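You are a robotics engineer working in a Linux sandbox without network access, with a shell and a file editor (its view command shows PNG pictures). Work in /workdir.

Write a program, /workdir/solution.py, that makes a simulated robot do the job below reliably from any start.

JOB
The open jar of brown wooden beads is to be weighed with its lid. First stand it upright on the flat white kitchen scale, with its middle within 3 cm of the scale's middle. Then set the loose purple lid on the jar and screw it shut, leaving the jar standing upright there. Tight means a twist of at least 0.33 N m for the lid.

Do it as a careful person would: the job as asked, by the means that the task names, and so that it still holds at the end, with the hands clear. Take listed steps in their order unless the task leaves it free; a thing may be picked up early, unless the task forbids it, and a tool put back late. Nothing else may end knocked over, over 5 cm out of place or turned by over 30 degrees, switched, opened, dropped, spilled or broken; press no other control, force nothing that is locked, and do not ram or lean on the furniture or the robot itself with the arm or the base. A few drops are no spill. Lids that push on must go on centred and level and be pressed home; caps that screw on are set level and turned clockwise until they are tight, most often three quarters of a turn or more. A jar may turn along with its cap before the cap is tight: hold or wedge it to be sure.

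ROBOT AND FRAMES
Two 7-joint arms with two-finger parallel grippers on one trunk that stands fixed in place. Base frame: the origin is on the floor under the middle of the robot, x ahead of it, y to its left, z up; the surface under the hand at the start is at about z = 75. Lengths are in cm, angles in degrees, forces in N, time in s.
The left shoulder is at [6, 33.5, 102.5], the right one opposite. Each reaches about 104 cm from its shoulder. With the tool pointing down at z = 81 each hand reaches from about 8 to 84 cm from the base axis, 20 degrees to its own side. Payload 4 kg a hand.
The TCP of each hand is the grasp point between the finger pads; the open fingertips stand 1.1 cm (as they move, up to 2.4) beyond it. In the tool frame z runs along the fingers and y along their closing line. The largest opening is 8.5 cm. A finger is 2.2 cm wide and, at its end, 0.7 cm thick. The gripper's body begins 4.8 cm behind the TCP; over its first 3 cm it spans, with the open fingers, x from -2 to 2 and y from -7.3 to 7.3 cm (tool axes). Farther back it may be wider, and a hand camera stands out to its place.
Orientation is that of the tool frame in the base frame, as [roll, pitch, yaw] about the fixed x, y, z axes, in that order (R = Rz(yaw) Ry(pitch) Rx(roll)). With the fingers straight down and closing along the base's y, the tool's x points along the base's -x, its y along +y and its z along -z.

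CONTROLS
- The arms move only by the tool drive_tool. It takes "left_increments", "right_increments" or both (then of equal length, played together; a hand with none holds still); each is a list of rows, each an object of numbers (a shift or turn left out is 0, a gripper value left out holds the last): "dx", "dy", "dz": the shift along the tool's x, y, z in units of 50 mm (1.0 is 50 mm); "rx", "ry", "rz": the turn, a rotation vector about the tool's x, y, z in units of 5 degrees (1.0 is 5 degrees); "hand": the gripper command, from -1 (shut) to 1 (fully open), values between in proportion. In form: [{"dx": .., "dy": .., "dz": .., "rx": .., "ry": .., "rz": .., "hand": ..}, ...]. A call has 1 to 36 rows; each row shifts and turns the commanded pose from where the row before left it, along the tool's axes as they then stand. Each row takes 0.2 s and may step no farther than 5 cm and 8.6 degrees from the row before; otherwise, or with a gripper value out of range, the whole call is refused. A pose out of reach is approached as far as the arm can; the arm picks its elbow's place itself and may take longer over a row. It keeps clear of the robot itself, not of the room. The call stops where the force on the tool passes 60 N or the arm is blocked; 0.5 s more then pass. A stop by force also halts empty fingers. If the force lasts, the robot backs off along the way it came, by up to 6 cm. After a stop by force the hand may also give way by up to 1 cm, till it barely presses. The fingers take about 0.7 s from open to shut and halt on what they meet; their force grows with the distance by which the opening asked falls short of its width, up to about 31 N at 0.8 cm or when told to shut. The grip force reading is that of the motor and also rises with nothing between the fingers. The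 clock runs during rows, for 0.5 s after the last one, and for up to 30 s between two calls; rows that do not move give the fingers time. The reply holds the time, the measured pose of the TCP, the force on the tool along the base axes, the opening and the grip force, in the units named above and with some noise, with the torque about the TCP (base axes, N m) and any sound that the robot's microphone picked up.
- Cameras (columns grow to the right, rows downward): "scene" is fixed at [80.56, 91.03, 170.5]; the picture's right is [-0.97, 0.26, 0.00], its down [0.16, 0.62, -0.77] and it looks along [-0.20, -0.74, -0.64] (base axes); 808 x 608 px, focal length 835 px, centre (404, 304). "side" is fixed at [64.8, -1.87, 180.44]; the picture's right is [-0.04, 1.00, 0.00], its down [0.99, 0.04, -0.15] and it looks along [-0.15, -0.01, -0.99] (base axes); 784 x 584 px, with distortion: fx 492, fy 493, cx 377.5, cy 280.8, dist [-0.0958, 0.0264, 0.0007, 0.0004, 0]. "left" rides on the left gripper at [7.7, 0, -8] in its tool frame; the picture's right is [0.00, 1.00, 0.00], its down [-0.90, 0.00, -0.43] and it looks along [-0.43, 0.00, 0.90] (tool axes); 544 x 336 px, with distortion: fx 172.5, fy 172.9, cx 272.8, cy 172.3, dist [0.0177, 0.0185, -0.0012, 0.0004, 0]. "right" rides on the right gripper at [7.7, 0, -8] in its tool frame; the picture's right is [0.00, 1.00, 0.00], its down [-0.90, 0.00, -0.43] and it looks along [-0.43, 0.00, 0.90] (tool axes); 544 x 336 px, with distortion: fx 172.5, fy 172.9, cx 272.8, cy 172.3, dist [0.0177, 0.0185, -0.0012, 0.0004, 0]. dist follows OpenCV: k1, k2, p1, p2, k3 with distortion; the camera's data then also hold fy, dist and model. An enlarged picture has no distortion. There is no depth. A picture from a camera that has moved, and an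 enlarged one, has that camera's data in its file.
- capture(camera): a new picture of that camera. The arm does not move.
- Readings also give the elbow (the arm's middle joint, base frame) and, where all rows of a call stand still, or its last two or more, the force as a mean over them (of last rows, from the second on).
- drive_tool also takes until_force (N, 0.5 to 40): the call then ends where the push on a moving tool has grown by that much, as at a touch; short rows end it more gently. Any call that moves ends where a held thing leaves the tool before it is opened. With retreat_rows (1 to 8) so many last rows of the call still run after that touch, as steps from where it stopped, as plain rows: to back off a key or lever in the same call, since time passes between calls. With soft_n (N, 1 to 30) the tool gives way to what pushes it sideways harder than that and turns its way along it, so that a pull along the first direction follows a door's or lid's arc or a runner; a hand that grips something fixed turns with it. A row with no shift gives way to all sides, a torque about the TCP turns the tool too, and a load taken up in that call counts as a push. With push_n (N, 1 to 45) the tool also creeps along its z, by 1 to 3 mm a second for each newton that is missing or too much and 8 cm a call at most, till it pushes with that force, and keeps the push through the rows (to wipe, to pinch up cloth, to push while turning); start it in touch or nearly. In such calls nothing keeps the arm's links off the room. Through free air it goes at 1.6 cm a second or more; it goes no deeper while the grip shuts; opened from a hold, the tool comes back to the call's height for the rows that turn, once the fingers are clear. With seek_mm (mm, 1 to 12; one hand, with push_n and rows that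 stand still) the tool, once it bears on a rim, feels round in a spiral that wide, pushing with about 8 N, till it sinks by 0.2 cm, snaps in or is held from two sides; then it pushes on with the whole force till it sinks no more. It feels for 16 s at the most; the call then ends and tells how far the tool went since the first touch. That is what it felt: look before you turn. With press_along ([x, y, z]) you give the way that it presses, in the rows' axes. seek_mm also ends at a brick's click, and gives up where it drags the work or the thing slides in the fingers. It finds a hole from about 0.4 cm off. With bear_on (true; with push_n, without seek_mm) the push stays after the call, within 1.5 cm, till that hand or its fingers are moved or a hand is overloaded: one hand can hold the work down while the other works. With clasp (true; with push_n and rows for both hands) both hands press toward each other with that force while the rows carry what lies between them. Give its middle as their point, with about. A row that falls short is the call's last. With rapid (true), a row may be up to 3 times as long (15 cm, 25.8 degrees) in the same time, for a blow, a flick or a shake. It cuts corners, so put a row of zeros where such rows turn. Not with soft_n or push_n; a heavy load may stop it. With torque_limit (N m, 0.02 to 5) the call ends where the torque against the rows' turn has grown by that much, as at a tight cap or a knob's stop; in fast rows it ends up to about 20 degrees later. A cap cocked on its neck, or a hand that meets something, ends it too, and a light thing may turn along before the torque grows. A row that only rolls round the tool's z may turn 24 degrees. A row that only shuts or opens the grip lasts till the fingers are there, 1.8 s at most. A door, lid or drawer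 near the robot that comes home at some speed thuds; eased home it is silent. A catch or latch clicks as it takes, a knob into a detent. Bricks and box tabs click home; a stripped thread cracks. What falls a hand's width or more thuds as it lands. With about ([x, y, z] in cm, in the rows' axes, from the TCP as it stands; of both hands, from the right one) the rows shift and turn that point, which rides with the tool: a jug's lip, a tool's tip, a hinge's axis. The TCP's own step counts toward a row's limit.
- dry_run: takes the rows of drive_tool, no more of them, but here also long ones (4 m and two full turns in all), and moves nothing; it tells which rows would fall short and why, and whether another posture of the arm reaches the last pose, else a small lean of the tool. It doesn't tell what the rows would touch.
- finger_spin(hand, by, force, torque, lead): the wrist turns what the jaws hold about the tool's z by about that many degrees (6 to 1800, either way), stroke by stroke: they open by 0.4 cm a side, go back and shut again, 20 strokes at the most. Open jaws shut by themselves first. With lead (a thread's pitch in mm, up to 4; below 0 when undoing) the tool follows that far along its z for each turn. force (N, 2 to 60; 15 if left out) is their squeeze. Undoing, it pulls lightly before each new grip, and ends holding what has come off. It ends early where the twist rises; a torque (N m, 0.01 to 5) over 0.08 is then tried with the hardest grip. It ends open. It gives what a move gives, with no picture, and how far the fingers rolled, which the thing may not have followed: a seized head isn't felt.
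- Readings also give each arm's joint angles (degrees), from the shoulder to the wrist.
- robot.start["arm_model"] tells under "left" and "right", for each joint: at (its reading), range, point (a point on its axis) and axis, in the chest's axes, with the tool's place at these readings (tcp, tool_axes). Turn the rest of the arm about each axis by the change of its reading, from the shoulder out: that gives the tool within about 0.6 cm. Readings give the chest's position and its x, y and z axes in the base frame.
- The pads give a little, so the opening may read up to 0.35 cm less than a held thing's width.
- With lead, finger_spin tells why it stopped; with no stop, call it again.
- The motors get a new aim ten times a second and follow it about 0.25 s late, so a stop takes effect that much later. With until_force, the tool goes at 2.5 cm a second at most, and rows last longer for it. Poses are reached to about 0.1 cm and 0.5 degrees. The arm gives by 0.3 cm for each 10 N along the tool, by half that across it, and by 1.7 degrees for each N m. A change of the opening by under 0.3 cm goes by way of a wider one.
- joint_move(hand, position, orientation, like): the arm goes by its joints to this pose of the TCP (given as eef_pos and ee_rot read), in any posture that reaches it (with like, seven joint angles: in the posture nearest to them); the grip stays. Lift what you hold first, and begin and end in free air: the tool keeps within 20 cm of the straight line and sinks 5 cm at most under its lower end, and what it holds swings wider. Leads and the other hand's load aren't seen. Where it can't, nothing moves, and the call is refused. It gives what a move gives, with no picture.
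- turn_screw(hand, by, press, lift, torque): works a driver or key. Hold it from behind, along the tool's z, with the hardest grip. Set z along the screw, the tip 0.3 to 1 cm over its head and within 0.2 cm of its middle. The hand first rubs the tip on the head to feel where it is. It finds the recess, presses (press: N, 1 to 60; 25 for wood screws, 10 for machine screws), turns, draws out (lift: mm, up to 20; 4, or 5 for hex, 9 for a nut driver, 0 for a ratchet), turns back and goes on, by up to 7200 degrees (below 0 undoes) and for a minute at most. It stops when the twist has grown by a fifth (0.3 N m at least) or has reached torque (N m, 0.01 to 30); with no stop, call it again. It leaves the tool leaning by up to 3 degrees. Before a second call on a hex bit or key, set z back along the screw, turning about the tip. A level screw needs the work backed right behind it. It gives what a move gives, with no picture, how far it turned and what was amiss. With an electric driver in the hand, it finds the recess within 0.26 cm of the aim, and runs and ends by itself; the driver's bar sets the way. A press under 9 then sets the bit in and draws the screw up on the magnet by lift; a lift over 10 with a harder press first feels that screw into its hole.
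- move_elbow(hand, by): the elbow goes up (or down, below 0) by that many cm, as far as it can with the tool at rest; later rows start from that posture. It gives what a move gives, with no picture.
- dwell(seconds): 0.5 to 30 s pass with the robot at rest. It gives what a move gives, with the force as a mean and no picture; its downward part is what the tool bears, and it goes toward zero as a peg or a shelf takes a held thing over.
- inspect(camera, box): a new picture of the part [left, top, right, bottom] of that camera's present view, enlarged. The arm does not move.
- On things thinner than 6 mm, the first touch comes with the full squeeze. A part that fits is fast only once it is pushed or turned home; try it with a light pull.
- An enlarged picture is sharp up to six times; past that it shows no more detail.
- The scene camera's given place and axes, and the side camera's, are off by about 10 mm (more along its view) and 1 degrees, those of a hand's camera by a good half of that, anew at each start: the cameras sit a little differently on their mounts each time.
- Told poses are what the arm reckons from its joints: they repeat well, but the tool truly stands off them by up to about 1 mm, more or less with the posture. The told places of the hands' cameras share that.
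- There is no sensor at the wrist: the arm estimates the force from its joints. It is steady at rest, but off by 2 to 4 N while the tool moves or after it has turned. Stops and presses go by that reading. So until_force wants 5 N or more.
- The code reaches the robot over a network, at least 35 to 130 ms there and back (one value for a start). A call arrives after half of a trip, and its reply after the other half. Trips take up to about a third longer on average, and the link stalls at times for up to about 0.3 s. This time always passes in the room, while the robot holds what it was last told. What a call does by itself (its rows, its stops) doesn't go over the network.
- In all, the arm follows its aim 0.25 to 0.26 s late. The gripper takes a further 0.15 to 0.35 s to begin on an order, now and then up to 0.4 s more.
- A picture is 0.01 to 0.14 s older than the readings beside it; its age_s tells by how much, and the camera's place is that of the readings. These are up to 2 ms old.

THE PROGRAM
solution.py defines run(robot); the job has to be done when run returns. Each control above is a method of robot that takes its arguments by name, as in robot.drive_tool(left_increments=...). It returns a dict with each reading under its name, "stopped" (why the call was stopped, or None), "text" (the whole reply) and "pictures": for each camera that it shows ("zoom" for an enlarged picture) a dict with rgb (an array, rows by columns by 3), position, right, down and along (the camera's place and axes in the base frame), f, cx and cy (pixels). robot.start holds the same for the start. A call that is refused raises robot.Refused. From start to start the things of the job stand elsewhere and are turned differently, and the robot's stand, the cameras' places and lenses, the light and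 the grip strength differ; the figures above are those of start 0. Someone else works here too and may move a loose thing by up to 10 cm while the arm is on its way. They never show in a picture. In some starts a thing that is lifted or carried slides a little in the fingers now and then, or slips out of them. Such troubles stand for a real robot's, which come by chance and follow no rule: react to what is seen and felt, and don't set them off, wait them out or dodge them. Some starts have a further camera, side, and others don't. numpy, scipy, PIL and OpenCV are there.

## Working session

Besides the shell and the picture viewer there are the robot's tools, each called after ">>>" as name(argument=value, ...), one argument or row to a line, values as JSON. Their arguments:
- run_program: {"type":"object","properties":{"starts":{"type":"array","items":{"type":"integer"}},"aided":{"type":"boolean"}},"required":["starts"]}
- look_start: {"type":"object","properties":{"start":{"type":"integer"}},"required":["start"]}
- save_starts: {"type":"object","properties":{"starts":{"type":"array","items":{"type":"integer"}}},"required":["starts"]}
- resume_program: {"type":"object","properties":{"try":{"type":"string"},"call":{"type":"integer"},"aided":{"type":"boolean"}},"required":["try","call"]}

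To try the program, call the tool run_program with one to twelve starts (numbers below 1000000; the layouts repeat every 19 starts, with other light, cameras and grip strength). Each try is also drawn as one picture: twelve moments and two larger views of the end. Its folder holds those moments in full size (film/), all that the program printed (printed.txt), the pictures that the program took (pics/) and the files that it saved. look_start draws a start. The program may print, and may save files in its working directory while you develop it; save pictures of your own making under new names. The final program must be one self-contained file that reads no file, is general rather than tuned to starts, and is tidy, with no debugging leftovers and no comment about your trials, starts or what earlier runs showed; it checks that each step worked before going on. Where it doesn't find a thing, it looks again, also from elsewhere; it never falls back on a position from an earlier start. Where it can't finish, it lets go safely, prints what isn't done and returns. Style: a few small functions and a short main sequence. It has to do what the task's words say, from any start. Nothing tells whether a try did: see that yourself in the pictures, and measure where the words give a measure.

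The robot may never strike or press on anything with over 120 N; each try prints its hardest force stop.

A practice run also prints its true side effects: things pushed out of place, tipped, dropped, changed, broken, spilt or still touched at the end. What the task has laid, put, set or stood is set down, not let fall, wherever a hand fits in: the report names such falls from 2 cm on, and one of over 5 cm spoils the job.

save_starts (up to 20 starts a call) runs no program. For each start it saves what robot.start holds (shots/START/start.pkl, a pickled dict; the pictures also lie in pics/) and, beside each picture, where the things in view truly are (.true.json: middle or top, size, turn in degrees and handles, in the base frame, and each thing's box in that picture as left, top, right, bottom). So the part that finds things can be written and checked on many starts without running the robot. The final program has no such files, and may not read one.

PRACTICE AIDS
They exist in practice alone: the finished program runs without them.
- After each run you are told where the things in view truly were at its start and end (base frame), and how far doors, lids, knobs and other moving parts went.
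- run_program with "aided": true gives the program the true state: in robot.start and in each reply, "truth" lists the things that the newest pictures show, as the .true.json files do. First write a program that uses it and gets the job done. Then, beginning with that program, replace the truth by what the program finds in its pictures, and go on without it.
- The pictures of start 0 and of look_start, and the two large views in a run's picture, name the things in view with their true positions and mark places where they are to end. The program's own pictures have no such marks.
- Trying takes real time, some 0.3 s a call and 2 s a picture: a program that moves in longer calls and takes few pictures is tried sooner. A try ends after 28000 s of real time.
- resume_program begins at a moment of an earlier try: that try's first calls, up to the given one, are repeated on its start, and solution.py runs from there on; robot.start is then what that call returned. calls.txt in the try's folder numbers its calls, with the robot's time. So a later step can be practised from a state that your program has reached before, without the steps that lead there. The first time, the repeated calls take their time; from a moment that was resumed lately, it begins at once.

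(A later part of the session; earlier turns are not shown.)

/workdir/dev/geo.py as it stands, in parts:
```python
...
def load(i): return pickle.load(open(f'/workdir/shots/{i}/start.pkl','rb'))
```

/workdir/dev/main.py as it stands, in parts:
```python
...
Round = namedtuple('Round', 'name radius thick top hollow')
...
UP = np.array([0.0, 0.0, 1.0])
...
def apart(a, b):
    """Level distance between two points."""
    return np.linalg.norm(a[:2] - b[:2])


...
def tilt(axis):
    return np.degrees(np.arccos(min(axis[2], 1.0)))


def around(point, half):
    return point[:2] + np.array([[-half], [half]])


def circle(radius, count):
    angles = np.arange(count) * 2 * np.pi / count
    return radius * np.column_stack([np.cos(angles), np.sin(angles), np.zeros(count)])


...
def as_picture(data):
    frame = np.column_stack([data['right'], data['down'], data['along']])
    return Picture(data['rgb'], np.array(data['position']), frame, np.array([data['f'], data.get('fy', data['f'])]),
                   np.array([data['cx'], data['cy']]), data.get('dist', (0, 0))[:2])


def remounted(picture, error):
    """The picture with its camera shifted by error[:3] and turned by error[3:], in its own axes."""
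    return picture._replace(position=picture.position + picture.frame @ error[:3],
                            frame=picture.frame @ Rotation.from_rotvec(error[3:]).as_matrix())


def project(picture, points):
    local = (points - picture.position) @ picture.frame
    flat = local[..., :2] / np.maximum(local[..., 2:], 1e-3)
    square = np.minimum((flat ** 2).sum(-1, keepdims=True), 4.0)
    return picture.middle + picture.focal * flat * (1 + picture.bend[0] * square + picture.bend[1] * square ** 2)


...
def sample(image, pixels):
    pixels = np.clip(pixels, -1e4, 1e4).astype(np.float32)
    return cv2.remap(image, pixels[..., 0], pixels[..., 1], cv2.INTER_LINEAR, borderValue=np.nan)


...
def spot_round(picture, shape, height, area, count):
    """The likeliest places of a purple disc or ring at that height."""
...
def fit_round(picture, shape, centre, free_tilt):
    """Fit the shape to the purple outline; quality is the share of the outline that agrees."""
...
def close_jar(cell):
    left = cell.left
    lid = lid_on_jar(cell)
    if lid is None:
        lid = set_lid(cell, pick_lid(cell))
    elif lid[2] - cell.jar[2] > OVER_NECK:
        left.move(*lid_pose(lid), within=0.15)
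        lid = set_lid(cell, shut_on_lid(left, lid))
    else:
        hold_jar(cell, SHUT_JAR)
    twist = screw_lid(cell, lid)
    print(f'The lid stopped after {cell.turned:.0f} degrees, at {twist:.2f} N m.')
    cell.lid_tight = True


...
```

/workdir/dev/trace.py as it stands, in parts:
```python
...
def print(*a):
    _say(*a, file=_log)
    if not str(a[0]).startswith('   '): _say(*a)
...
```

View /workdir/start0/pics/000_side.png

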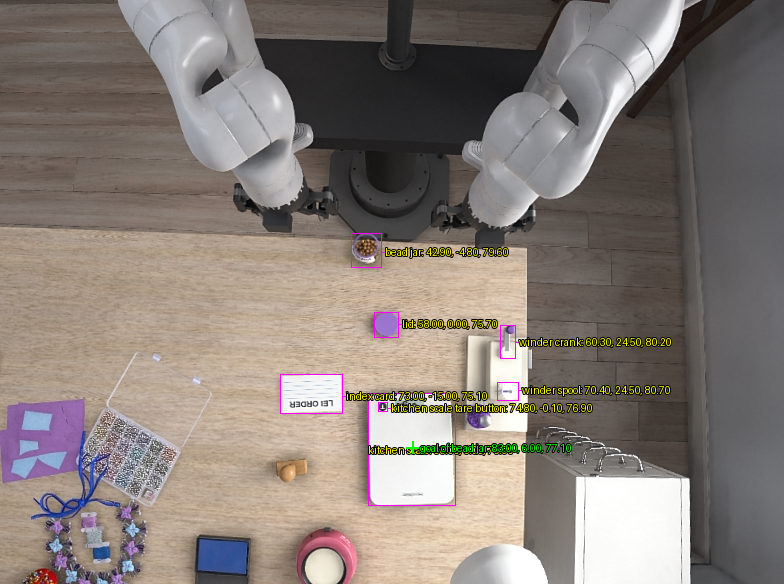

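```bash
cd /workdir && ls shots | head -50; python3 - <<'E'
import json,glob
for s in range(19):
    fs=sorted(glob.glob(f'shots/{s}/pics/*.true.json'))
    th={}
    for f in fs:
        d=json.load(open(f))
        for t in (d if isinstance(d,list) else d.get('things',d.get('truth',[]))):
            th[t['name']]=t
    print(s, ' | '.join('%s %s'%(k,[round(v) for v in t['centre'][:2]]) for k,t in th.items() if 'centre' in t))
print(json.dumps(list(th.values()))[:3000])
E
```

```text
0
1
10
11
12
13
14
15
16
17
18
19
2
20
21
22
23
24
25
26
27
28
29
3
30
31
32
33
34
35
36
37
38
4
5
6
7
8
9
0 bead jar [43, -5] | kitchen scale [83, 6] | winder crank [60, 24] | lid [58, 0] | winder spool [70, 24] | index card [73, -15] | kitchen scale tare button [75, 0]
1 bead jar [60, -21] | kitchen scale [83, 16] | lid [58, 10] | left bead box latch [71, -29] | right bead box latch [67, -38] | winder crank [60, 34] | kitchen scale tare button [75, 10] | bead box lid [76, -37] | index card [73, -5]
2 bead jar [56, -28] | kitchen scale [71, 9] | lid [53, 5] | winder crank [55, 30] | kitchen scale tare button [67, 19] | winder spool [65, 30] | index card [68, -10] | right bead box latch [62, -43] | left bead box latch [66, -34]
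3 bead jar [53, -38] | kitchen scale [73, 6] | lid [48, 0] | right bead box latch [57, -48] | left bead box latch [62, -39] | bead box lid [66, -47] | winder crank [50, 24] | kitchen scale tare button [65, 0] | index card [63, -15] | winder spool [60, 24] | bead box [78, -52]
4 bead jar [52, -23] | kitchen scale [83, 16] | lid [58, 10] | winder crank [60, 34] | winder spool [70, 34]
5 bead jar [63, -4] | kitchen scale [83, 16] | lid [58, 10] | winder crank [60, 34] | winder spool [70, 34] | kitchen scale tare button [75, 10] | left bead box latch [71, -29] | right bead box latch [67, -38] | index card [73, -5] | bead box lid [76, -37]
6 bead jar [36, -6] | kitchen scale [63, 10] | left bead box latch [61, -34] | winder crank [50, 30] | right bead box latch [57, -43] | index card [63, -10] | bead box lid [66, -42] | winder spool [60, 30] | lid [48, 5] | rubber stamp [78, -13] | kitchen scale tare button [68, 1]
7 bead jar [51, -4] | kitchen scale [78, 11] | winder crank [55, 30] | winder spool [65, 30] | lid [53, 5] | kitchen scale tare button [70, 5] | index card [68, -10] | left bead box latch [66, -34]
8 bead jar [50, -34] | kitchen scale [78, 11] | right bead box latch [62, -43] | left bead box latch [66, -34] | bead box lid [71, -42] | lid [53, 5] | winder crank [55, 30] | winder spool [65, 30] | kitchen scale tare button [70, 5] | index card [68, -10]
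9 bead jar [43, -9] | kitchen scale [78, 11] | winder crank [55, 30] | lid [53, 5] | winder spool [65, 30]
10 bead jar [60, -20] | kitchen scale [78, 16] | right bead box latch [62, -38] | left bead box latch [66, -29] | lid [53, 10] | bead box lid [71, -37] | winder crank [55, 34] | index card [68, -5] | kitchen scale tare button [70, 10]
11 bead jar [42, -28] | kitchen scale [73, 16] | lid [48, 10] | kitchen scale tare button [65, 10] | index card [63, -5] | winder crank [50, 34] | winder spool [60, 34] | rubber stamp [78, -8] | left bead box latch [61, -29] | right bead box latch [57, -38]
12 bead jar [33, -10] | kitchen scale [73, 11] | lid [48, 5] | winder crank [50, 30] | winder spool [60, 30] | kitchen scale tare button [65, 5] | index card [63, -10] | left bead box latch [62, -34] | right bead box latch [57, -43]
13 bead jar [39, -13] | kitchen scale [78, 6] | winder crank [55, 24] | lid [53, 0] | winder spool [65, 24] | kitchen scale tare button [70, 0] | index card [68, -15]
14 bead jar [52, -8] | kitchen scale [78, 11] | index card [68, -10] | winder crank [55, 30] | left bead box latch [66, -34] | lid [53, 5] | right bead box latch [62, -43] | winder spool [65, 30] | bead box lid [71, -42] | kitchen scale tare button [70, 5] | rubber stamp [83, -13]
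15 bead jar [55, -37] | kitchen scale [83, 6] | lid [58, 0] | winder crank [60, 24] | right bead box latch [67, -48] | left bead box latch [71, -39] | winder spool [70, 24] | bead box lid [76, -47]
16 bead jar [54, -18] | kitchen scale [78, 16] | lid [53, 10] | right bead box latch [62, -38] | winder crank [55, 34] | left bead box latch [66, -29] | bead box lid [71, -37] | winder spool [65, 34] | kitchen scale tare button [70, 10] | index card [68, -5]
17 bead jar [57, -17] | kitchen scale [78, 16] | lid [53, 10] | winder crank [55, 34] | winder spool [65, 34] | kitchen scale tare button [70, 10] | left bead box latch [66, -29] | right bead box latch [62, -38] | bead box lid [71, -37] | index card [68, -5]
18 bead jar [57, -4] | kitchen scale [83, 11] | winder crank [60, 30] | winder spool [70, 30] | lid [58, 5] | kitchen scale tare button [75, 5]
[{"name": "bead jar", "centre": [56.9, -3.9, 79.6], "size": [6.0, 6.0, 9.3], "yaw": -31.0, "tilt": 0, "foot_top_z": [75.0, 84.3], "box": [301, 298, 348, 353]}, {"name": "kitchen scale", "centre": [83.0, 11.0, 75.9], "size": [17.0, 22.0, 1.8], "yaw": -86.0, "tilt": 0, "foot_top_z": [75.0, 76.8], "box": [440, 298, 630, 485]}, {"name": "winder crank", "centre": [60.3, 29.5, 80.2], "handles": [[58.4, 29.5, 82.3]], "moves": "turns", "axis": [0.0, 0.0, 1.0], "pivot": [62.8, 29.5, 79.0], "now": 0.0, "shut_open": [0.0, 360.0], "box": [491, 162, 528, 207]}, {"name": "winder spool", "centre": [70.4, 29.5, 80.7], "moves": "turns", "axis": [0.0, 0.0, 1.0], "pivot": [70.4, 29.5, 79.0], "now": 0.0, "shut_open": [0.0, 360.0], "box": [546, 213, 576, 244]}, {"name": "lid", "centre": [58.0, 5.0, 75.7], "size": [5.1, 5.1, 1.5], "yaw": -90.0, "tilt": 0, "foot_top_z": [75.0, 76.5], "box": [359, 277, 395, 313]}, {"name": "kitchen scale tare button",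 "centre": [74.8, 4.9, 76.9], "handles": [[74.8, 4.9, 77.1]], "moves": "slides", "axis": [0.0, 0.0, -1.0], "now": -0.0, "shut_open": [0.0, 0.2], "box": [456, 370, 469, 383]}]
```

```bash
cd /workdir && for d in runs/013_* runs/014_* runs/015_*; do echo "$(basename $d): $(grep -E 'stopped after' $d/trace.txt | sed 's/The lid stopped after//') $(grep '# end' $d/trace.txt) | $(grep -E '^Setback' $d/trace.txt | cut -c10-45 | tr '\n' ';' | cut -c1-200)"; done; grep -E '# gap' runs/015_*/trace.txt | cut -c1-120; ls runs/015_start39
```

```text
013_start12:  281 degrees, at 0.76 N m.    # end [ 0.24 -0.23  1.68] | 
013_start3:  277 degrees, at 0.82 N m.    # end [ 0.11 -0.01  1.64] | 
013_start4:  274 degrees, at 0.65 N m.    # end [ 0.11 -0.17  1.66] | 
013_start6:  272 degrees, at 0.64 N m.    # end [ 0.17 -0.05  1.68] | the jar slid down onto the table.;the jar slid down onto the table.;
014_start10:  281 degrees, at 0.77 N m.    # end [ 0.07 -0.27  1.68] | the left hand did not get to its pla;
014_start11:  276 degrees, at 0.76 N m.    # end [ 0.16 -0.15  1.63] | 
014_start13:  278 degrees, at 0.64 N m.    # end [ 0.09 -0.15  1.64] | 
014_start14:  273 degrees, at 0.65 N m.    # end [ 0.37 -0.05  1.71] | the lid does not go over the neck.;
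014_start15:  276 degrees, at 0.71 N m.    # end [ 0.12 -0.11  1.61] | 
014_start16:  276 degrees, at 0.59 N m.    # end [ 0.19 -0.15  1.65] | 
014_start17:  281 degrees, at 0.82 N m.    # end [ 0.19 -0.2   1.64] | 
014_start18:  276 degrees, at 0.64 N m.    # end [ 0.11 -0.13  1.59] | 
014_start5:  279 degrees, at 0.76 N m.    # end [ 0.2  -0.17  1.59] | 
014_start8:  278 degrees, at 0.59 N m.    # end [ 0.14 -0.04  1.66] | 
014_start9:  266 degrees, at 0.70 N m.    # end [ 0.13 -0.07  1.65] | the jar slid down onto the table.;
015_start14:  274 degrees, at 0.87 N m.    # end [ 0.32 -0.05  1.66] | 
015_start39:  273 degrees, at 0.64 N m.    # end [ 0.13 -0.04  1.64] | 
015_start40:  279 degrees, at 0.64 N m.    # end [ 0.06 -0.08  1.66] | the jar slid down onto the table.;
015_start41:  270 degrees, at 0.65 N m.    # end [0.12 0.   1.62] | 
015_start42:   | the jar does not stand in the middle;the place is out of the right hand's;the place is out of the right hand's;the place is out of the right hand's;the place is out of the right hand's;the place is ou
015_start43:  276 degrees, at 0.82 N m.    # end [ 0.2  -0.02  1.51] | the jar slid down onto the table.;
015_start44:  268 degrees, at 0.59 N m.    # end [ 0.06 -0.09  1.69] | the jar slid down onto the table.;
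015_start45:  276 degrees, at 1.00 N m.    # end [ 0.25 -0.1   1.61] | the jar slid down onto the table.;the jar slid down onto the table.;
015_start46:  275 degrees, at 0.70 N m.    # end [ 0.12 -0.03  1.6 ] | 
015_start47:  274 degrees, at 0.65 N m.    # end [0.26 0.03 1.59] | 
015_start48:  277 degrees, at 0.58 N m.    # end [ 0.06 -0.16  1.61] | 
015_start49:  276 degrees, at 0.77 N m.    # end [ 0.35 -0.09  1.52] | 
runs/015_start14/trace.txt:   # gap [ 0.   -0.04  2.08] [0.03 0.02 2.01]
runs/015_start39/trace.txt:   # gap [-0.02  0.    2.02] [-0.01  0.04  2.02]
runs/015_start40/trace.txt:   # gap [0.01 0.05 1.99] [-0.    0.04  1.99]
runs/015_start41/trace.txt:   # gap [-0.02  0.07  1.94] [-0.05  0.04  1.95]
runs/015_start43/trace.txt:   # gap [-0.01 -0.02  1.96] [0.01 0.01 2.  ]
runs/015_start44/trace.txt:   # gap [-0.06  0.01  1.99] [-0.05  0.05  1.99]
runs/015_start45/trace.txt:   # gap [0.02 0.01 1.95] [-0.    0.05  1.97]
runs/015_start46/trace.txt:   # gap [ 0.02 -0.01  2.01] [-0.02  0.03  1.97]
runs/015_start47/trace.txt:   # gap [ 0.03 -0.03  2.  ] [-0.   -0.02  2.01]
runs/015_start48/trace.txt:   # gap [ 0.03 -0.    1.96] [ 0.03 -0.    1.92]
runs/015_start49/trace.txt:   # gap [ 0.04 -0.04  1.99] [ 0.07 -0.07  1.95]
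calls.txt
film
film.png
look_001.pkl
look_002.pkl
look_003.pkl
look_004.pkl
look_005.pkl
look_006.pkl
look_007.pkl
look_008.pkl
look_009.pkl
look_010.pkl
look_011.pkl
look_012.pkl
look_013.pkl
look_014.pkl
look_015.pkl
look_016.pkl
look_017.pkl
look_018.pkl
look_019.pkl
look_020.pkl
look_021.pkl
look_022.pkl
look_023.pkl
look_024.pkl
look_025.pkl
look_026.pkl
look_027.pkl
look_028.pkl
look_029.pkl
look_030.pkl
look_031.pkl
look_032.pkl
look_033.pkl
look_034.pkl
look_035.pkl
look_036.pkl
look_037.pkl
look_038.pkl
look_039.pkl
look_040.pkl
look_041.pkl
look_042.pkl
look_043.pkl
look_044.pkl
look_045.pkl
look_046.pkl
look_047.pkl
look_048.pkl
look_049.pkl
pics
printed.txt
solution.py
trace.txt
```

```bash
cd /workdir && grep -n -E 'INJECT|Setback' runs/017_start11/trace.txt | head; grep -n -i -E 'stop' runs/017_start11/trace.txt | head -4 | cut -c1-400; grep -h -B3 -A1 'lid slipped\|lid is not in' runs/01[345]_*/trace.txt | cut -c1-220
```

```text
120:INJECT at 34.8, row 1 of 8 [65.69 19.06 90.09]
123:Setback: the left hand did not get to its place: injected.
147:Setback: the left hand did not get to its place: out of reach.
166:Setback: the left hand did not get to its place: stopped in row 2 (left hand): the arm was blocked (hand on something outside); the commanded pose is now the measured one.
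185:Setback: the left hand did not get to its place: stopped in row 2 (left hand): the force on the tool passed its limit at 63 N (the readings are from after the stop); the commanded pose is now the measured one.
203:Setback: the left hand did not get to its place: stopped in row 2 (left hand): the force on the tool passed its limit at 60 N (the readings are from after the stop); the commanded pose is now the measured one.
221:Setback: the left hand did not get to its place: stopped in row 2 (left hand): the arm was blocked (hand on something outside); the commanded pose is now the measured one.
240:Setback: the left hand did not get to its place: stopped in row 2 (left hand): the force on the tool passed its limit at 72 N (the readings are from after the stop); the commanded pose is now the measured one.
259:Setback: the left hand did not get to its place: stopped in row 2 (left hand): the force on the tool passed its limit at 68 N (the readings are from after the stop); the commanded pose is now the measured one.
278:Setback: the left hand did not get to its place: stopped in row 2 (left hand): the force on the tool passed its limit at 66 N (the readings are from after the stop); the commanded pose is now the measured one.
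62:      t70 r [72.75 15.4  81.03] az 64.9 lean 64.9 w 5.77 26.5 F [1.4, 1.1, 0.6] q [17, 69, -12, 71, 74, -34, -38] stopped in row 12 (right hand): the force on the tool changed by as much as was asked; the commanded pose now lies on the row's line, as far along as the tool got stopped in row 12 (right hand): the force on the tool changed by as much as was asked; the commanded pose now lies on th
94:      t101 l [47.7  10.12 76.97] az -21.8 lean 35.1 w 7.03 0.2 F [0.9, -1.6, 0.9] q [52, 44, 26, 135, 16, -32, -32] stopped in row 14 (left hand): the force on the tool changed by as much as was asked; the commanded pose now lies on the row's line, as far along as the tool got stopped in row 14 (left hand): the force on the tool changed by as much as was asked; the commanded pose now lies on th
165:      t171 l [63.59 23.34 81.37] az -21.2 lean 36.0 w 7.08 1.5 F [-3.1, 0.1, 3.3] q [4, 40, 0, 114, 49, -13, -35] stopped in row 2 (left hand): the arm was blocked (hand on something outside); the commanded pose is now the measured one stops so far: 1 stopped in row 2 (left hand): the arm was blocked (hand on something outside); the commanded pose is now the measured one
166:Setback: the left hand did not get to its place: stopped in row 2 (left hand): the arm was blocked (hand on something outside); the commanded pose is now the measured one.
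```

```bash
cd /workdir && grep -n -B14 -A6 '^Setback' runs/014_start10/trace.txt | cut -c1-330; grep -l -i 'lid slip\|lid is not in\|left the tool' runs/01[345]_*/trace.txt runs/01[012]_*/printed.txt
```

```text
81-      t84 l [52.66 10.23 83.36] az -22.3 lean 35.0 w 7.05 0.0 F [-0.3, -0.8, 7.8] q [40, 33, 16, 126, 22, -14, -29]  
82-    look35 left lid guess [53.1   9.98 76.29] -> [53.13 10.03 76.32] q0.91 tilt 0.0 TRUE [53.  10.  76.5] tilt 0
83-      t85 l [52.65 10.27 79.23] az -21.8 lean 34.9 w 7.05 0.0 F [0.1, 0.3, 8.2] q [41, 40, 18, 127, 18, -22, -28]  
84-    look36 left lid guess [53.13 10.03 76.32] -> [53.1  10.06 76.3 ] q1.00 tilt 0.0 TRUE [53.  10.  76.5] tilt 0
85-      t86 l [52.62 10.25 78.58] az -21.9 lean 34.9 w 7.05 0.0 F [0.1, -0.2, 7.9] q [42, 41, 19, 127, 18, -23, -28]  
86-      t90 l [52.66 10.19 76.95] az -21.8 lean 34.9 w 7.05 0.3 F [-0.2, -0.9, -0.2] q [42, 44, 19, 127, 17, -26, -28] stopped in row 15 (left hand): the force on the tool changed by as much as was asked; the commanded pose now lies on the row's line, as far along as the tool got stopped in row 15 (left hand): the force on the 
87-   # touch [ 0.05 -0.07 -0.44]
88-      t91 l [52.67 10.21 77.54] az -21.9 lean 34.9 w 7.05 0.0 F [-0.1, -0.2, -1.4] q [42, 43, 19, 127, 17, -24, -28]  
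89-      t92 l [52.64 10.23 77.53] az -21.8 lean 34.9 w 5.08 23.6 F [0.1, -0.1, -1.3] q [42, 43, 19, 127, 17, -25, -28]  
90-    look37 left lid guess [53.1  10.06 76.3 ] -> [53.14 10.11 76.33] q1.00 tilt 0.0 TRUE [53.  10.  76.5] tilt 0
91-      t96 l [52.59 10.25 90.08] az -21.8 lean 34.9 w 5.08 24.5 F [-0.6, 0.1, -2.2] q [35, 23, 9, 123, 22, 0, -28]  
92-    look38 left lid guess [53.09 10.13 88.88] -> [53.09 10.15 88.82] q1.00 tilt 0.0 TRUE [53.  10.1 89. ] tilt 0
93-   # grip [-0.31 -0.09  1.32]
94-      t99 l [65.24 16.94 90.11] az -22.1 lean 34.9 w 0.0 19.2 F [-1.3, 0.9, -1.8] q [0, 33, -18, 104, 26, 10, -14] stopped in row 14 (left hand): the held thing left the tool; the commanded pose is now the measured one heard: thud stopped in row 14 (left hand): the held thing left the tool; the commanded pose is now the measu
95:Setback: the left hand did not get to its place: stopped in row 14 (left hand): the held thing left the tool; the commanded pose is now the measured one.
96-      t101 l [65.24 16.85 90.14] az -22.1 lean 35.0 w 7.05 0.0 F [-0.8, 0.5, -1.5] q [0, 33, -18, 104, 26, 10, -14]  
97-      t102 l [65.21 16.78 96.06] az -22.1 lean 35.0 w 7.05 0.1 F [-0.3, 0.3, -3.8] q [-5, 29, -26, 100, 22, 20, -10]  
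98-      t103 l [65.2  16.78 95.99] az -22.1 lean 35.0 w 7.05 0.1 F [-0.3, 0.2, -3.6] q [-5, 29, -26, 100, 22, 20, -10]  
99-      t105 l [77.94 17.15 90.84] az -22.1 lean 34.9 w 7.05 0.0 F [-1.1, -0.3, -0.7] q [-4, 47, -25, 76, 23, 26, -4]  
100-    look39 left lid guess [78.44 16.93 87.3 ] ->  TRUE [61.7 19.6 76.5] tilt 0
101-      t106 l [77.96 17.11 94.11] az -22.1 lean 35.0 w 7.05 0.0 F [0.3, -0.3, -1.5] q [-4, 45, -26, 74, 22, 30, -3]  
runs/014_start10/trace.txt
runs/010_start3/printed.txt
```

```bash
cd /workdir && for d in runs/017_*; do echo "== $d"; awk '/INJECT/{f=1} f' $d/trace.txt | grep -E 'look.* lid |^[A-Z]|touch' | head -12 | cut -c1-170; done
```

```text
== runs/017_start1
INJECT at 26.2, row 4 of 12 [64.75 13.55 90.12]
Setback: the left hand did not get to its place: injected.
    look41 left lid guess [83.29 15.76 87.29] ->  TRUE [68.8 14.4 76.5] tilt 0
    look42 left lid guess [57.98  9.94 76.26] ->  TRUE [68.8 14.4 76.5] tilt 0
The lid is not where it was; looking again.
    look43 left lid guess [68.75 14.25 77.4 ] -> [68.95 14.3  76.2 ] q0.94 tilt 0.0 TRUE [68.8 14.4 76.5] tilt 0
    look44 left lid guess [68.95 14.3  76.2 ] -> [68.82 14.33 76.28] q1.00 tilt 0.0 TRUE [68.8 14.4 76.5] tilt 0
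    look45 left lid guess [68.82 14.33 76.28] -> [68.8  14.32 76.29] q1.00 tilt 0.0 TRUE [68.8 14.4 76.5] tilt 0
    look46 left lid guess [68.8  14.32 76.29] -> [68.79 14.31 76.28] q1.00 tilt 0.0 TRUE [68.8 14.4 76.5] tilt 0
   # touch [ 0.03 -0.03 -0.42]
    look47 left lid guess [68.79 14.31 76.28] -> [68.8  14.24 76.29] q0.92 tilt 0.0 TRUE [68.9 14.3 76.5] tilt 0
    look48 left lid guess [68.77 14.22 77.76] -> [68.8  14.23 77.73] q0.96 tilt 0.0 TRUE [68.8 14.3 78. ] tilt 0
== runs/017_start11
INJECT at 34.8, row 1 of 8 [65.69 19.06 90.09]
Setback: the left hand did not get to its place: injected.
    look51 left lid guess [73.07 16.1  87.26] ->  TRUE [63.9 23.3 78.3] tilt 180
    look52 left lid guess [48.09  9.97 76.21] ->  TRUE [63.9 23.3 78.3] tilt 180
The lid is not where it was; looking again.
    look53 left lid guess [64.75 23.75 77.4 ] -> [64.35 23.49 77.85] q0.98 tilt 0.0 TRUE [63.9 23.3 78.3] tilt 180
    look54 left lid guess [64.35 23.49 77.85] -> [64.09 23.34 78.06] q1.00 tilt 0.0 TRUE [63.9 23.3 78.3] tilt 180
    look55 left lid guess [64.09 23.34 78.06] -> [64.07 23.36 78.08] q1.00 tilt 0.0 TRUE [63.9 23.3 78.3] tilt 180
    look56 left lid guess [64.07 23.36 78.08] -> [64.05 23.32 78.1 ] q1.00 tilt 0.0 TRUE [63.9 23.3 78.3] tilt 180
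Setback: the left hand did not get to its place: out of reach.
    look57 left lid guess [73.07 16.1  87.26] ->  TRUE [63.9 23.3 78.3] tilt 180
    look58 left lid guess [64.05 23.32 78.1 ] -> [64.09 23.33 78.06] q1.00 tilt 0.0 TRUE [63.9 23.3 78.3] tilt 180
== runs/017_start13
INJECT at 25.7, row 4 of 12 [59.25  3.37 90.09]
Setback: the left hand did not get to its place: injected.
    look44 left lid guess [77.91  6.12 87.31] ->  TRUE [63.7  8.  75.5] tilt 90
    look45 left lid guess [53.06 -0.03 76.29] ->  TRUE [63.7  8.  75.5] tilt 90
The lid is not where it was; looking again.
    look46 left lid guess [72.   20.25 77.4 ] -> [72.56 21.31 75.99] q0.56 tilt 0.0 TRUE [63.7  8.  75.5] tilt 90
    look47 left lid guess [74.5 23.5 77.4] -> [75.65 24.8  74.57] q0.21 tilt 0.0 TRUE [63.7  8.  75.5] tilt 90
    look48 left lid guess [64.5  8.5 77.4] -> [63.94  8.2  78.04] q0.18 tilt 0.0 TRUE [63.7  8.  75.5] tilt 90
    look49 right lid guess [71.  21.  77.4] -> [71.25 24.34 74.04] q0.42 tilt 0.0 TRUE [63.7  8.  75.5] tilt 90
    look50 right lid guess [63.25  9.   77.4 ] -> [63.45  8.86 77.43] q0.33 tilt 0.0 TRUE [63.7  8.  75.5] tilt 90
    look51 right lid guess [71.25 25.   77.4 ] -> [71.77 30.34 73.01] q0.27 tilt 0.0 TRUE [63.7  8.  75.5] tilt 90
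    look52 side lid guess [70.75 20.25 77.4 ] -> [72.67 21.16 68.68] q0.53 tilt 0.0 TRUE [63.7  8.  75.5] tilt 90
== runs/017_start15
INJECT at 25.2, row 2 of 5 [61.55  5.7  79.09]
Setback: the left hand did not get to its place: injected.
    look67 left lid guess [83.    6.75 87.26] ->  TRUE [62.9  5.7 76.5] tilt 180
    look68 left lid guess [62.01  5.58 76.29] -> [62.92  5.76 76.3 ] q1.00 tilt 0.0 TRUE [62.9  5.7 76.5] tilt 180
    look69 left lid guess [62.92  5.76 76.3 ] -> [62.9   5.74 76.3 ] q1.00 tilt 0.0 TRUE [62.9  5.7 76.5] tilt 180
    look70 left lid guess [62.9   5.74 76.3 ] -> [62.87  5.72 76.31] q1.00 tilt 0.0 TRUE [62.9  5.7 76.5] tilt 180
   # touch [ 0.1  -0.02 -0.44]
    look71 left lid guess [62.87  5.72 76.31] -> [62.88  5.71 76.3 ] q0.99 tilt 0.0 TRUE [62.9  5.7 76.5] tilt 180
    look72 left lid guess [62.84  5.71 77.8 ] -> [62.85  5.72 77.79] q0.99 tilt 0.0 TRUE [62.9  5.7 78. ] tilt 180
    look73 left lid guess [65.87  6.52 77.81] -> [65.85  6.54 77.82] q1.00 tilt 0.0 TRUE [65.9  6.5 78. ] tilt 180
    look74 left lid guess [65.84  6.56 88.87] -> [65.86  6.54 88.82] q1.00 tilt 0.0 TRUE [65.9  6.5 89.1] tilt 180
    look75 left lid guess [76.08  9.5  88.66] -> [76.04  9.53 88.67] q1.00 tilt 0.0 TRUE [76.1  9.5 88.9] tilt 180
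== runs/017_start16
INJECT at 26.9, row 4 of 11 [60.42 14.1  90.01]
Setback: the left hand did not get to its place: injected.
    look41 left lid guess [78.22 16.13 87.33] ->  TRUE [64.5 20.8 76.2] tilt 156
    look42 left lid guess [53.09 10.06 76.32] ->  TRUE [64.5 20.8 76.2] tilt 156
The lid is not where it was; looking again.
    look43 left lid guess [72.   30.25 77.4 ] -> [72.64 31.36 75.93] q0.57 tilt 0.0 TRUE [64.5 20.8 76.2] tilt 156
    look44 left lid guess [64.75 21.   77.4 ] -> [64.77 20.93 77.34] q0.56 tilt 0.0 TRUE [64.5 20.8 76.2] tilt 156
    look45 left lid guess [74.75 33.25 77.4 ] -> [75.75 34.6  74.77] q0.22 tilt 0.0 TRUE [64.5 20.8 76.2] tilt 156
    look46 right lid guess [71.25 31.   77.4 ] -> [71.3 33.7 74.7] q0.52 tilt 0.0 TRUE [64.5 20.8 76.2] tilt 156
    look47 right lid guess [64.5 21.  77.4] -> [64.35 21.51 77.08] q0.47 tilt 0.0 TRUE [64.5 20.8 76.2] tilt 156
    look48 right lid guess [71.25 35.   77.4 ] -> [71.94 41.34 72.51] q0.33 tilt 0.0 TRUE [64.5 20.8 76.2] tilt 156
    look49 side lid guess [63.75 22.25 77.4 ] -> [63.62 22.83 75.43] q0.52 tilt 0.0 TRUE [64.5 20.8 76.2] tilt 156
== runs/017_start17
INJECT at 24.0, row 2 of 12 [59.9  13.79 90.19]
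Setback: the left hand did not get to its place: injected.
    look41 left lid guess [78.05 16.14 87.41] ->  TRUE [62.3 15.2 76.5] tilt 0
    look42 left lid guess [53.    9.98 76.4 ] ->  TRUE [62.3 15.2 76.5] tilt 0
The lid is not where it was; looking again.
    look43 left lid guess [62.25 15.25 77.4 ] -> [62.39 15.29 76.26] q0.96 tilt 0.0 TRUE [62.3 15.2 76.5] tilt 0
    look44 left lid guess [62.39 15.29 76.26] -> [62.33 15.2  76.37] q1.00 tilt 0.0 TRUE [62.3 15.2 76.5] tilt 0
    look45 left lid guess [62.33 15.2  76.37] -> [62.33 15.2  76.4 ] q1.00 tilt 0.0 TRUE [62.3 15.2 76.5] tilt 0
    look46 left lid guess [62.33 15.2  76.4 ] -> [62.32 15.2  76.37] q1.00 tilt 0.0 TRUE [62.3 15.2 76.5] tilt 0
   # touch [ 0.13 -0.07 -0.5 ]
    look47 left lid guess [62.32 15.2  76.37] -> [62.33 15.18 76.38] q1.00 tilt 0.0 TRUE [62.3 15.2 76.5] tilt 0
    look48 left lid guess [62.31 15.2  77.89] -> [62.31 15.21 77.87] q1.00 tilt 0.0 TRUE [62.3 15.2 78. ] tilt 0
== runs/017_start18
INJECT at 30.2, row 8 of 12 [64.54  8.67 89.98]
Setback: the left hand did not get to its place: injected.
    look39 left lid guess [82.9  11.35 87.3 ] ->  TRUE [70.8 12.3 76.4] tilt 32
    look40 left lid guess [58.17  5.15 76.3 ] ->  TRUE [70.8 12.3 76.4] tilt 32
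The lid is not where it was; looking again.
    look41 left lid guess [77.   25.25 77.4 ] -> [80.63 29.8  74.66] q0.26 tilt 0.0 TRUE [70.8 12.3 76.4] tilt 32
    look42 left lid guess [71.25 12.75 77.4 ] -> [71.1  12.57 77.46] q0.84 tilt 0.0 TRUE [70.8 12.3 76.4] tilt 32
    look43 left lid guess [71.1  12.57 77.46] -> [70.94 12.53 77.41] q0.70 tilt 0.0 TRUE [70.8 12.3 76.4] tilt 32
    look44 left lid guess [70.94 12.53 77.41] -> [70.93 12.51 77.37] q0.69 tilt 0.0 TRUE [70.8 12.3 76.4] tilt 32
    look45 left lid guess [70.93 12.51 77.37] -> [70.92 12.52 77.35] q0.66 tilt 0.0 TRUE [70.8 12.3 76.4] tilt 32
   # touch [ 0.03  0.01 -0.64]
    look46 left lid guess [70.92 12.52 77.35] -> [70.91 12.59 77.41] q0.66 tilt 0.0 TRUE [70.7 12.4 76.5] tilt 31
== runs/017_start2
== runs/017_start41
INJECT at 27.4, row 5 of 12 [54.74  3.69 90.15]
Setback: the left hand did not get to its place: injected.
    look42 left lid guess [73.27  6.16 87.33] ->  TRUE [60.2  6.  76.4] tilt 154
    look43 left lid guess [48.05 -0.01 76.26] ->  TRUE [60.2  6.  76.4] tilt 154
The lid is not where it was; looking again.
    look44 left lid guess [60.5  6.  77.4] -> [60.39  6.09 77.27] q0.66 tilt 0.0 TRUE [60.2  6.  76.4] tilt 154
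    look45 left lid guess [66.75 20.   77.4 ] -> [70.44 24.71 74.82] q0.24 tilt 0.0 TRUE [60.2  6.  76.4] tilt 154
    look46 left lid guess [69.25 23.25 77.4 ] -> [70.33 24.63 74.96] q0.27 tilt 0.0 TRUE [60.2  6.  76.4] tilt 154
    look47 right lid guess [60.25  6.25 77.4 ] -> [59.93  8.58 74.15] q0.39 tilt 0.0 TRUE [60.2  6.  76.4] tilt 154
    look48 right lid guess [66.   20.75 77.4 ] -> [66.22 23.51 74.8 ] q0.49 tilt 0.0 TRUE [60.2  6.  76.4] tilt 154
    look49 right lid guess [66.25 25.   77.4 ] -> [66.49 28.31 74.51] q0.24 tilt 0.0 TRUE [60.2  6.  76.4] tilt 154
    look50 side lid guess [60.5  5.5 77.4] -> [60.59  5.74 76.94] q0.88 tilt 0.0 TRUE [60.2  6.  76.4] tilt 154
== runs/017_start8
INJECT at 24.7, row 2 of 11 [60.46  8.91 90.11]
Setback: the left hand did not get to its place: injected.
    look44 left lid guess [78.59 11.2  87.46] ->  TRUE [62.5 11.1 76.5] tilt 0
    look45 left lid guess [53.1   5.   76.41] ->  TRUE [62.5 11.1 76.5] tilt 0
The lid is not where it was; looking again.
    look46 left lid guess [62.5 11.  77.4] -> [62.72 11.21 76.25] q0.94 tilt 0.0 TRUE [62.5 11.1 76.5] tilt 0
    look47 left lid guess [62.72 11.21 76.25] -> [62.63 11.19 76.42] q1.00 tilt 0.0 TRUE [62.5 11.1 76.5] tilt 0
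    look48 left lid guess [62.63 11.19 76.42] -> [62.62 11.18 76.46] q1.00 tilt 0.0 TRUE [62.5 11.1 76.5] tilt 0
    look49 left lid guess [62.62 11.18 76.46] -> [62.62 11.17 76.44] q1.00 tilt 0.0 TRUE [62.5 11.1 76.5] tilt 0
   # touch [ 0.04 -0.12 -0.54]
    look50 left lid guess [62.62 11.17 76.44] -> [62.65 11.2  76.41] q1.00 tilt 0.0 TRUE [62.5 11.2 76.5] tilt 0
    look51 left lid guess [62.66 11.2  77.88] -> [62.66 11.22 77.89] q1.00 tilt 0.0 TRUE [62.5 11.2 78. ] tilt 0
```

```bash
cd /workdir && grep -n -B8 -A8 -m1 '^Setback.*left' runs/017_start15/trace.txt | cut -c1-200; grep -B6 -A8 -m1 -i 'lid slip\|lid is not in\|left the tool' runs/010_start3/printed.txt | cut -c1-200
```

```text
139-    look52 left lid guess [58.    0.   76.21] -> [58.    0.   76.23] q1.00 tilt 0.0 TRUE [58.   0.  76.5] tilt 0
140-      t149 l [57.56  0.19 79.01] az -22.4 lean 35.2 w 5.08 25.5 F [-0.1, -1.5, -1.8] q [47, 45, 16, 109, 12, -8, -30]  
141-    look53 left lid guess [58.02  0.   77.69] -> [58.02 -0.03 77.65] q1.00 tilt 0.0 TRUE [58.   0.  77.9] tilt 0
142-   # grip [-0.36  0.03  1.41]
143-      t151 l [64.9   4.17 79.11] az -22.3 lean 35.1 w 5.08 26.0 F [0.6, -1.1, -0.7] q [31, 47, 6, 100, 19, -3, -25]  
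144-    look54 left lid guess [65.36  3.95 77.75] -> [65.34  3.99 77.76] q0.99 tilt 0.0 TRUE [65.3  4.  78. ] tilt 0
145-   # grip [-0.38 -0.    1.38]
146-      t155 l [64.87  4.06 90.08] az -22.3 lean 35.1 w 0.0 20.0 F [0.2, 0.3, -1.2] q [26, 36, -2, 96, 19, 13, -22] stopped in row 11 (left hand): the held thing left the tool; the commanded pose is
147:Setback: the left hand did not get to its place: stopped in row 11 (left hand): the held thing left the tool; the commanded pose is now the measured one.
148-      t156 l [64.87  4.06 90.09] az -22.3 lean 35.2 w 6.99 0.0 F [-0.6, 0.2, -1.3] q [26, 36, -2, 96, 19, 13, -22]  
149-      t158 l [64.89  4.06 96.06] az -22.3 lean 35.1 w 6.99 0.0 F [1.1, 0.9, -3.6] q [23, 31, -6, 92, 17, 22, -19]  
150-      t159 l [64.88  4.07 96.04] az -22.3 lean 35.2 w 6.99 0.0 F [0.3, 0.6, -2.7] q [23, 31, -6, 92, 17, 22, -19]  
151-      t161 l [82.48  6.96 90.77] az -22.3 lean 34.9 w 6.99 0.0 F [-1.1, -0.1, -1.2] q [12, 54, -14, 57, 14, 35, -4]  
152-    look55 left lid guess [83.    6.75 87.26] ->  TRUE [62.   5.6 76.5] tilt 180
153-      t162 l [82.51  6.94 94.01] az -22.3 lean 35.0 w 6.95 0.1 F [1.2, 0.4, -1.0] q [12, 53, -14, 55, 14, 39, -3]  
154-      t165 l [57.54  0.14 91.37] az -21.7 lean 35.1 w 6.99 0.2 F [-0.3, -0.2, -0.1] q [43, 30, 9, 104, 18, 12, -32]  
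155-    look56 left lid guess [58.    0.   76.21] -> [62.26  5.78 75.57] q0.38 tilt 0.0 TRUE [62.   5.6 76.5] tilt 180
      t84 l [47.59  0.16 78.52] az -22.1 lean 34.7 w 7.03 0.1 F [1.8, 0.1, -2.3] q [72, 46, 37, 124, 31, -18, -62]  
      t87 l [47.58  0.2  77.01] az -22.0 lean 34.6 w 7.03 0.4 F [0.1, -0.8, 0.0] q [72, 49, 37, 124, 29, -20, -61] stopped in row 14 (left hand): the force on the tool changed by as much as was asked;
   # touch [ 0.05 -0.01 -0.33]
      t88 l [47.59  0.23 77.59] az -22.1 lean 34.7 w 7.03 0.1 F [0.0, -1.1, -0.1] q [72, 48, 37, 124, 30, -20, -61]  
      t90 l [47.59  0.23 77.58] az -22.1 lean 34.7 w 5.08 31.4 F [0.0, -0.6, 0.0] q [72, 48, 37, 124, 30, -20, -61]  
    look33 left lid guess [48.02  0.01 76.26] -> [48.09  0.05 76.23] q0.99 tilt 0.0 TRUE [48.   0.1 76.5] tilt 0
      t92 l [47.59  0.1  84.99] az -22.1 lean 34.9 w 0.0 25.6 F [-0.8, -0.4, 0.1] q [68, 34, 31, 122, 34, -6, -60] stopped in row 8 (left hand): the held thing left the tool; the commanded pose is now
Traceback (most recent call last):
  File "solution.py", line 606, in run
    close_jar(cell, jar, lid, scale)
    ~~~~~~~~~^^^^^^^^^^^^^^^^^^^^^^^
```

```bash
cd /workdir && cat > dev/t_free.py <<'E'
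import sys,pickle,glob; sys.path.insert(0,'/workdir/dev')
from main import *
np.set_printoptions(precision=2,suppress=True)
def rimness(pic,centre,axis=UP):
    g=pic.rgb.astype(np.float32).mean(-1)
    rv=np.cross(UP,axis); R=Rotation.from_rotvec(rv/max(1e-9,np.linalg.norm(rv))*np.arccos(min(1,axis[2])))
    return [float(np.nanmedian(sample(g,project(pic,centre+R.apply(circle(r,48))[None])))) for r in (0.5,1.2,1.8,2.1,2.25,2.35,2.45)]
for d,ns in (('017_start16',range(43,56)),('017_start18',range(41,48)),('017_start41',range(44,58)),('017_start13',range(46,54)),('017_start11',range(53,57)),('017_start15',range(68,72)),('017_start8',range(46,51))):
    for n in ns:
        L=pickle.load(open(f'runs/{d}/look_{n:03d}.pkl','rb')); pic=remounted(as_picture(L['pic']),L['error']); sh=Round(*L['shape'])
        if sh.name!='lid' or not L['fits']: continue
        c=spot_round(pic,sh,L['guess'][2],around(L['guess'],8),1)
        f=fit_round(pic,sh,c[0],True)
        r=np.array(rimness(pic,f.centre,f.axis))
        print(d,n,L['camera'],'level q%.2f'%L['fits'][0][2],'free',f.centre,'q%.2f tilt %.0f'%(f.quality,tilt(f.axis)),'LID' if L['true'] is not None and apart(L['true'],L['guess'])<3 else 'other',r/r[0])
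E
python3 dev/t_free.py
```

```text
017_start16 43 left level q0.57 free [71.94 30.61 77.1 ] q0.52 tilt 7 other [1.   0.96 1.09 1.07 1.12 1.13 1.14]
017_start16 44 left level q0.56 free [64.48 20.97 77.13] q0.92 tilt 23 LID [1.   0.84 0.54 0.44 0.53 0.95 1.28]
017_start16 45 left level q0.22 free [76.42 35.56 73.69] q0.30 tilt 4 other [1.   1.03 1.09 1.19 1.22 1.25 1.3 ]
017_start16 46 right level q0.52 free [71.38 33.82 74.71] q0.54 tilt 12 other [1.   1.02 1.02 1.07 1.06 1.02 1.12]
017_start16 47 right level q0.47 free [64.18 21.27 76.92] q0.94 tilt 25 LID [1.   0.93 0.87 0.98 0.98 1.85 2.67]
017_start16 48 right level q0.33 free [71.5  37.29 73.45] q0.34 tilt 95 other [1.   1.04 1.06 1.08 1.09 1.19 1.2 ]
017_start16 49 side level q0.52 free [64.26 22.12 76.14] q0.96 tilt 51 LID [1.   0.9  0.82 0.76 0.72 0.69 0.65]
017_start16 50 side level q0.49 free [69.82 34.62 69.04] q0.48 tilt 19 other [1.   1.03 1.04 1.09 1.19 1.09 1.3 ]
017_start16 51 side level q0.16 free [ 75.73 -46.91  90.32] q0.40 tilt 68 other [1.   1.01 1.01 1.01 1.01 1.01 1.01]
017_start16 52 scene level q0.40 free [65.43 21.56 77.94] q1.00 tilt 24 LID [1.   0.92 0.81 0.75 0.7  0.95 1.2 ]
017_start16 53 scene level q0.29 free [74.11 28.85 76.02] q0.37 tilt 9 other [1.   1.02 0.93 0.93 0.92 0.93 0.9 ]
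017_start16 54 scene level q0.19 free [107.4  -23.19  73.86] q0.30 tilt 8 other [1.   1.   1.   1.01 1.01 1.01 1.01]
017_start16 55 left level q0.57 free [72.06 30.19 76.9 ] q0.57 tilt 15 other [1.   1.05 1.18 1.21 1.37 1.42 1.36]
017_start18 41 left level q0.26 free [79.62 28.2  76.08] q0.30 tilt 11 other [1.   0.93 0.98 0.99 0.97 1.03 1.05]
017_start18 42 left level q0.84 free [71.13 12.49 77.42] q0.81 tilt 6 LID [1.   0.99 1.   1.   1.   0.99 0.99]
017_start18 43 left level q0.70 free [70.94 12.53 77.33] q0.70 tilt 2 LID [1.   1.01 1.01 0.99 0.99 0.98 0.98]
017_start18 44 left level q0.69 free [70.93 12.51 77.29] q0.67 tilt 3 LID [1.   1.   1.   0.97 0.96 0.96 0.93]
017_start18 45 left level q0.66 free [70.93 12.52 77.22] q0.62 tilt 4 LID [1.   1.01 1.07 1.05 1.05 1.03 1.05]
017_start18 46 left level q0.66 free [70.91 12.58 77.32] q0.62 tilt 4 LID [1.   0.95 0.91 0.95 0.94 0.99 0.95]
017_start18 47 left level q0.66 free [70.92 12.56 78.86] q0.66 tilt 4 LID [1.   0.94 0.94 0.96 0.95 1.07 1.11]
017_start41 44 left level q0.66 free [60.45  5.8  77.06] q0.89 tilt 24 LID [1.   0.88 0.7  0.59 0.62 0.99 0.93]
017_start41 45 left level q0.24 free [70.69 24.9  74.4 ] q0.30 tilt 10 other [1.   0.99 1.04 1.04 1.08 1.05 1.1 ]
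017_start41 46 left level q0.27 free [70.22 25.02 74.98] q0.37 tilt 14 other [1.   1.05 1.08 1.03 1.09 1.08 1.08]
017_start41 47 right level q0.39 free [60.07  8.33 73.99] q0.48 tilt 22 LID [1.   0.82 0.79 0.84 0.8  0.88 0.92]
017_start41 48 right level q0.49 free [66.3  23.71 74.73] q0.58 tilt 11 other [1.   0.99 1.   1.03 1.02 1.   1.06]
017_start41 49 right level q0.24 free [66.78 27.8  74.25] q0.41 tilt 18 other [1.   0.97 0.99 0.97 1.01 1.   1.02]
017_start41 50 side level q0.88 free [60.61  5.53 77.72] q0.93 tilt 4 LID [1.   0.84 0.67 0.84 0.85 0.89 1.23]
017_start41 51 left level q0.79 free [60.36  6.01 77.28] q0.78 tilt 2 LID [1.   0.83 0.78 0.89 1.02 1.13 1.3 ]
017_start41 52 left level q0.71 free [60.34  6.04 77.21] q0.70 tilt 3 LID [1.   0.83 0.79 0.96 1.05 1.18 1.34]
017_start41 53 left level q0.64 free [60.31  6.02 77.14] q0.62 tilt 3 LID [1.   0.84 0.79 0.96 1.09 1.39 1.44]
017_start41 55 left level q0.79 free [60.37  6.02 77.27] q0.77 tilt 2 LID [1.   0.85 0.75 0.89 0.97 1.14 1.29]
017_start41 56 left level q0.69 free [60.33  6.   77.19] q0.68 tilt 3 LID [1.   0.82 0.77 0.92 1.03 1.17 1.31]
017_start41 57 left level q0.64 free [60.31  6.04 77.14] q0.66 tilt 4 LID [1.   0.86 0.77 0.96 1.15 1.4  1.47]
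017_start13 46 left level q0.56 free [71.91 20.59 77.12] q0.53 tilt 7 other [1.   0.91 1.   1.02 1.02 1.02 1.  ]
017_start13 47 left level q0.21 free [76.98 25.79 72.54] q0.28 tilt 52 other [1.   0.99 1.02 1.03 1.04 0.99 1.02]
017_start13 48 left level q0.18 free [63.69  9.17 76.97] q0.30 tilt 70 LID [1.   1.02 1.06 1.06 1.08 1.1  1.09]
017_start13 49 right level q0.42 free [71.26 24.16 74.33] q0.59 tilt 12 other [1.   1.01 1.04 1.04 1.   1.   1.04]
017_start13 50 right level q0.33 free [63.3   8.83 77.7 ] q0.92 tilt 15 LID [1.   0.99 1.28 1.27 1.29 1.2  1.22]
017_start13 51 right level q0.27 free [71.81 28.14 73.86] q0.36 tilt 19 other [1.   0.99 0.96 0.97 0.97 0.99 1.01]
017_start13 52 side level q0.53 free [70.78 20.53 77.24] q0.25 tilt 12 other [1.   1.09 1.11 1.12 1.09 1.08 1.12]
017_start13 53 side level q0.17 free [ 86.34  -2.38 101.64] q0.24 tilt 45 other [1.   1.2  1.34 1.42 1.4  1.39 1.38]
017_start11 53 left level q0.98 free [64.3  23.46 77.94] q0.97 tilt 1 LID [1.   0.9  0.69 0.64 0.71 0.95 1.4 ]
017_start11 54 left level q1.00 free [64.09 23.35 78.09] q1.00 tilt 3 LID [1.   0.9  0.73 0.6  0.63 1.07 1.21]
017_start11 55 left level q1.00 free [64.06 23.36 78.11] q1.00 tilt 2 LID [1.   0.88 0.69 0.57 0.63 1.08 1.19]
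017_start11 56 left level q1.00 free [64.03 23.32 78.14] q1.00 tilt 3 LID [1.   0.91 0.77 0.58 0.7  1.07 1.19]
017_start15 68 left level q1.00 free [62.91  5.75 76.31] q1.00 tilt 3 LID [1.   0.87 0.69 0.5  0.58 1.16 1.25]
017_start15 69 left level q1.00 free [62.89  5.73 76.31] q1.00 tilt 1 LID [1.   0.86 0.67 0.46 0.54 1.09 1.24]
017_start15 70 left level q1.00 free [62.86  5.7  76.33] q1.00 tilt 2 LID [1.   0.88 0.67 0.58 0.66 1.16 1.45]
017_start15 71 left level q0.99 free [62.88  5.66 76.31] q1.00 tilt 5 LID [1.   0.92 0.79 0.67 0.79 0.96 1.47]
017_start8 46 left level q0.94 free [62.71 11.24 76.28] q0.93 tilt 2 LID [1.   1.   1.   1.   1.01 1.01 1.01]
017_start8 47 left level q1.00 free [62.62 11.19 76.47] q1.00 tilt 3 LID [1.   1.   1.   1.01 1.01 1.02 1.01]
017_start8 48 left level q1.00 free [62.61 11.17 76.49] q1.00 tilt 2 LID [1.   0.99 1.   0.99 1.   1.01 1.  ]
017_start8 49 left level q1.00 free [62.61 11.16 76.45] q1.00 tilt 1 LID [1.   1.01 1.05 1.08 1.09 1.1  1.11]
017_start8 50 left level q1.00 free [62.67 11.18 76.38] q1.00 tilt 3 LID [1.   1.09 1.13 1.15 1.17 1.18 1.18]
```

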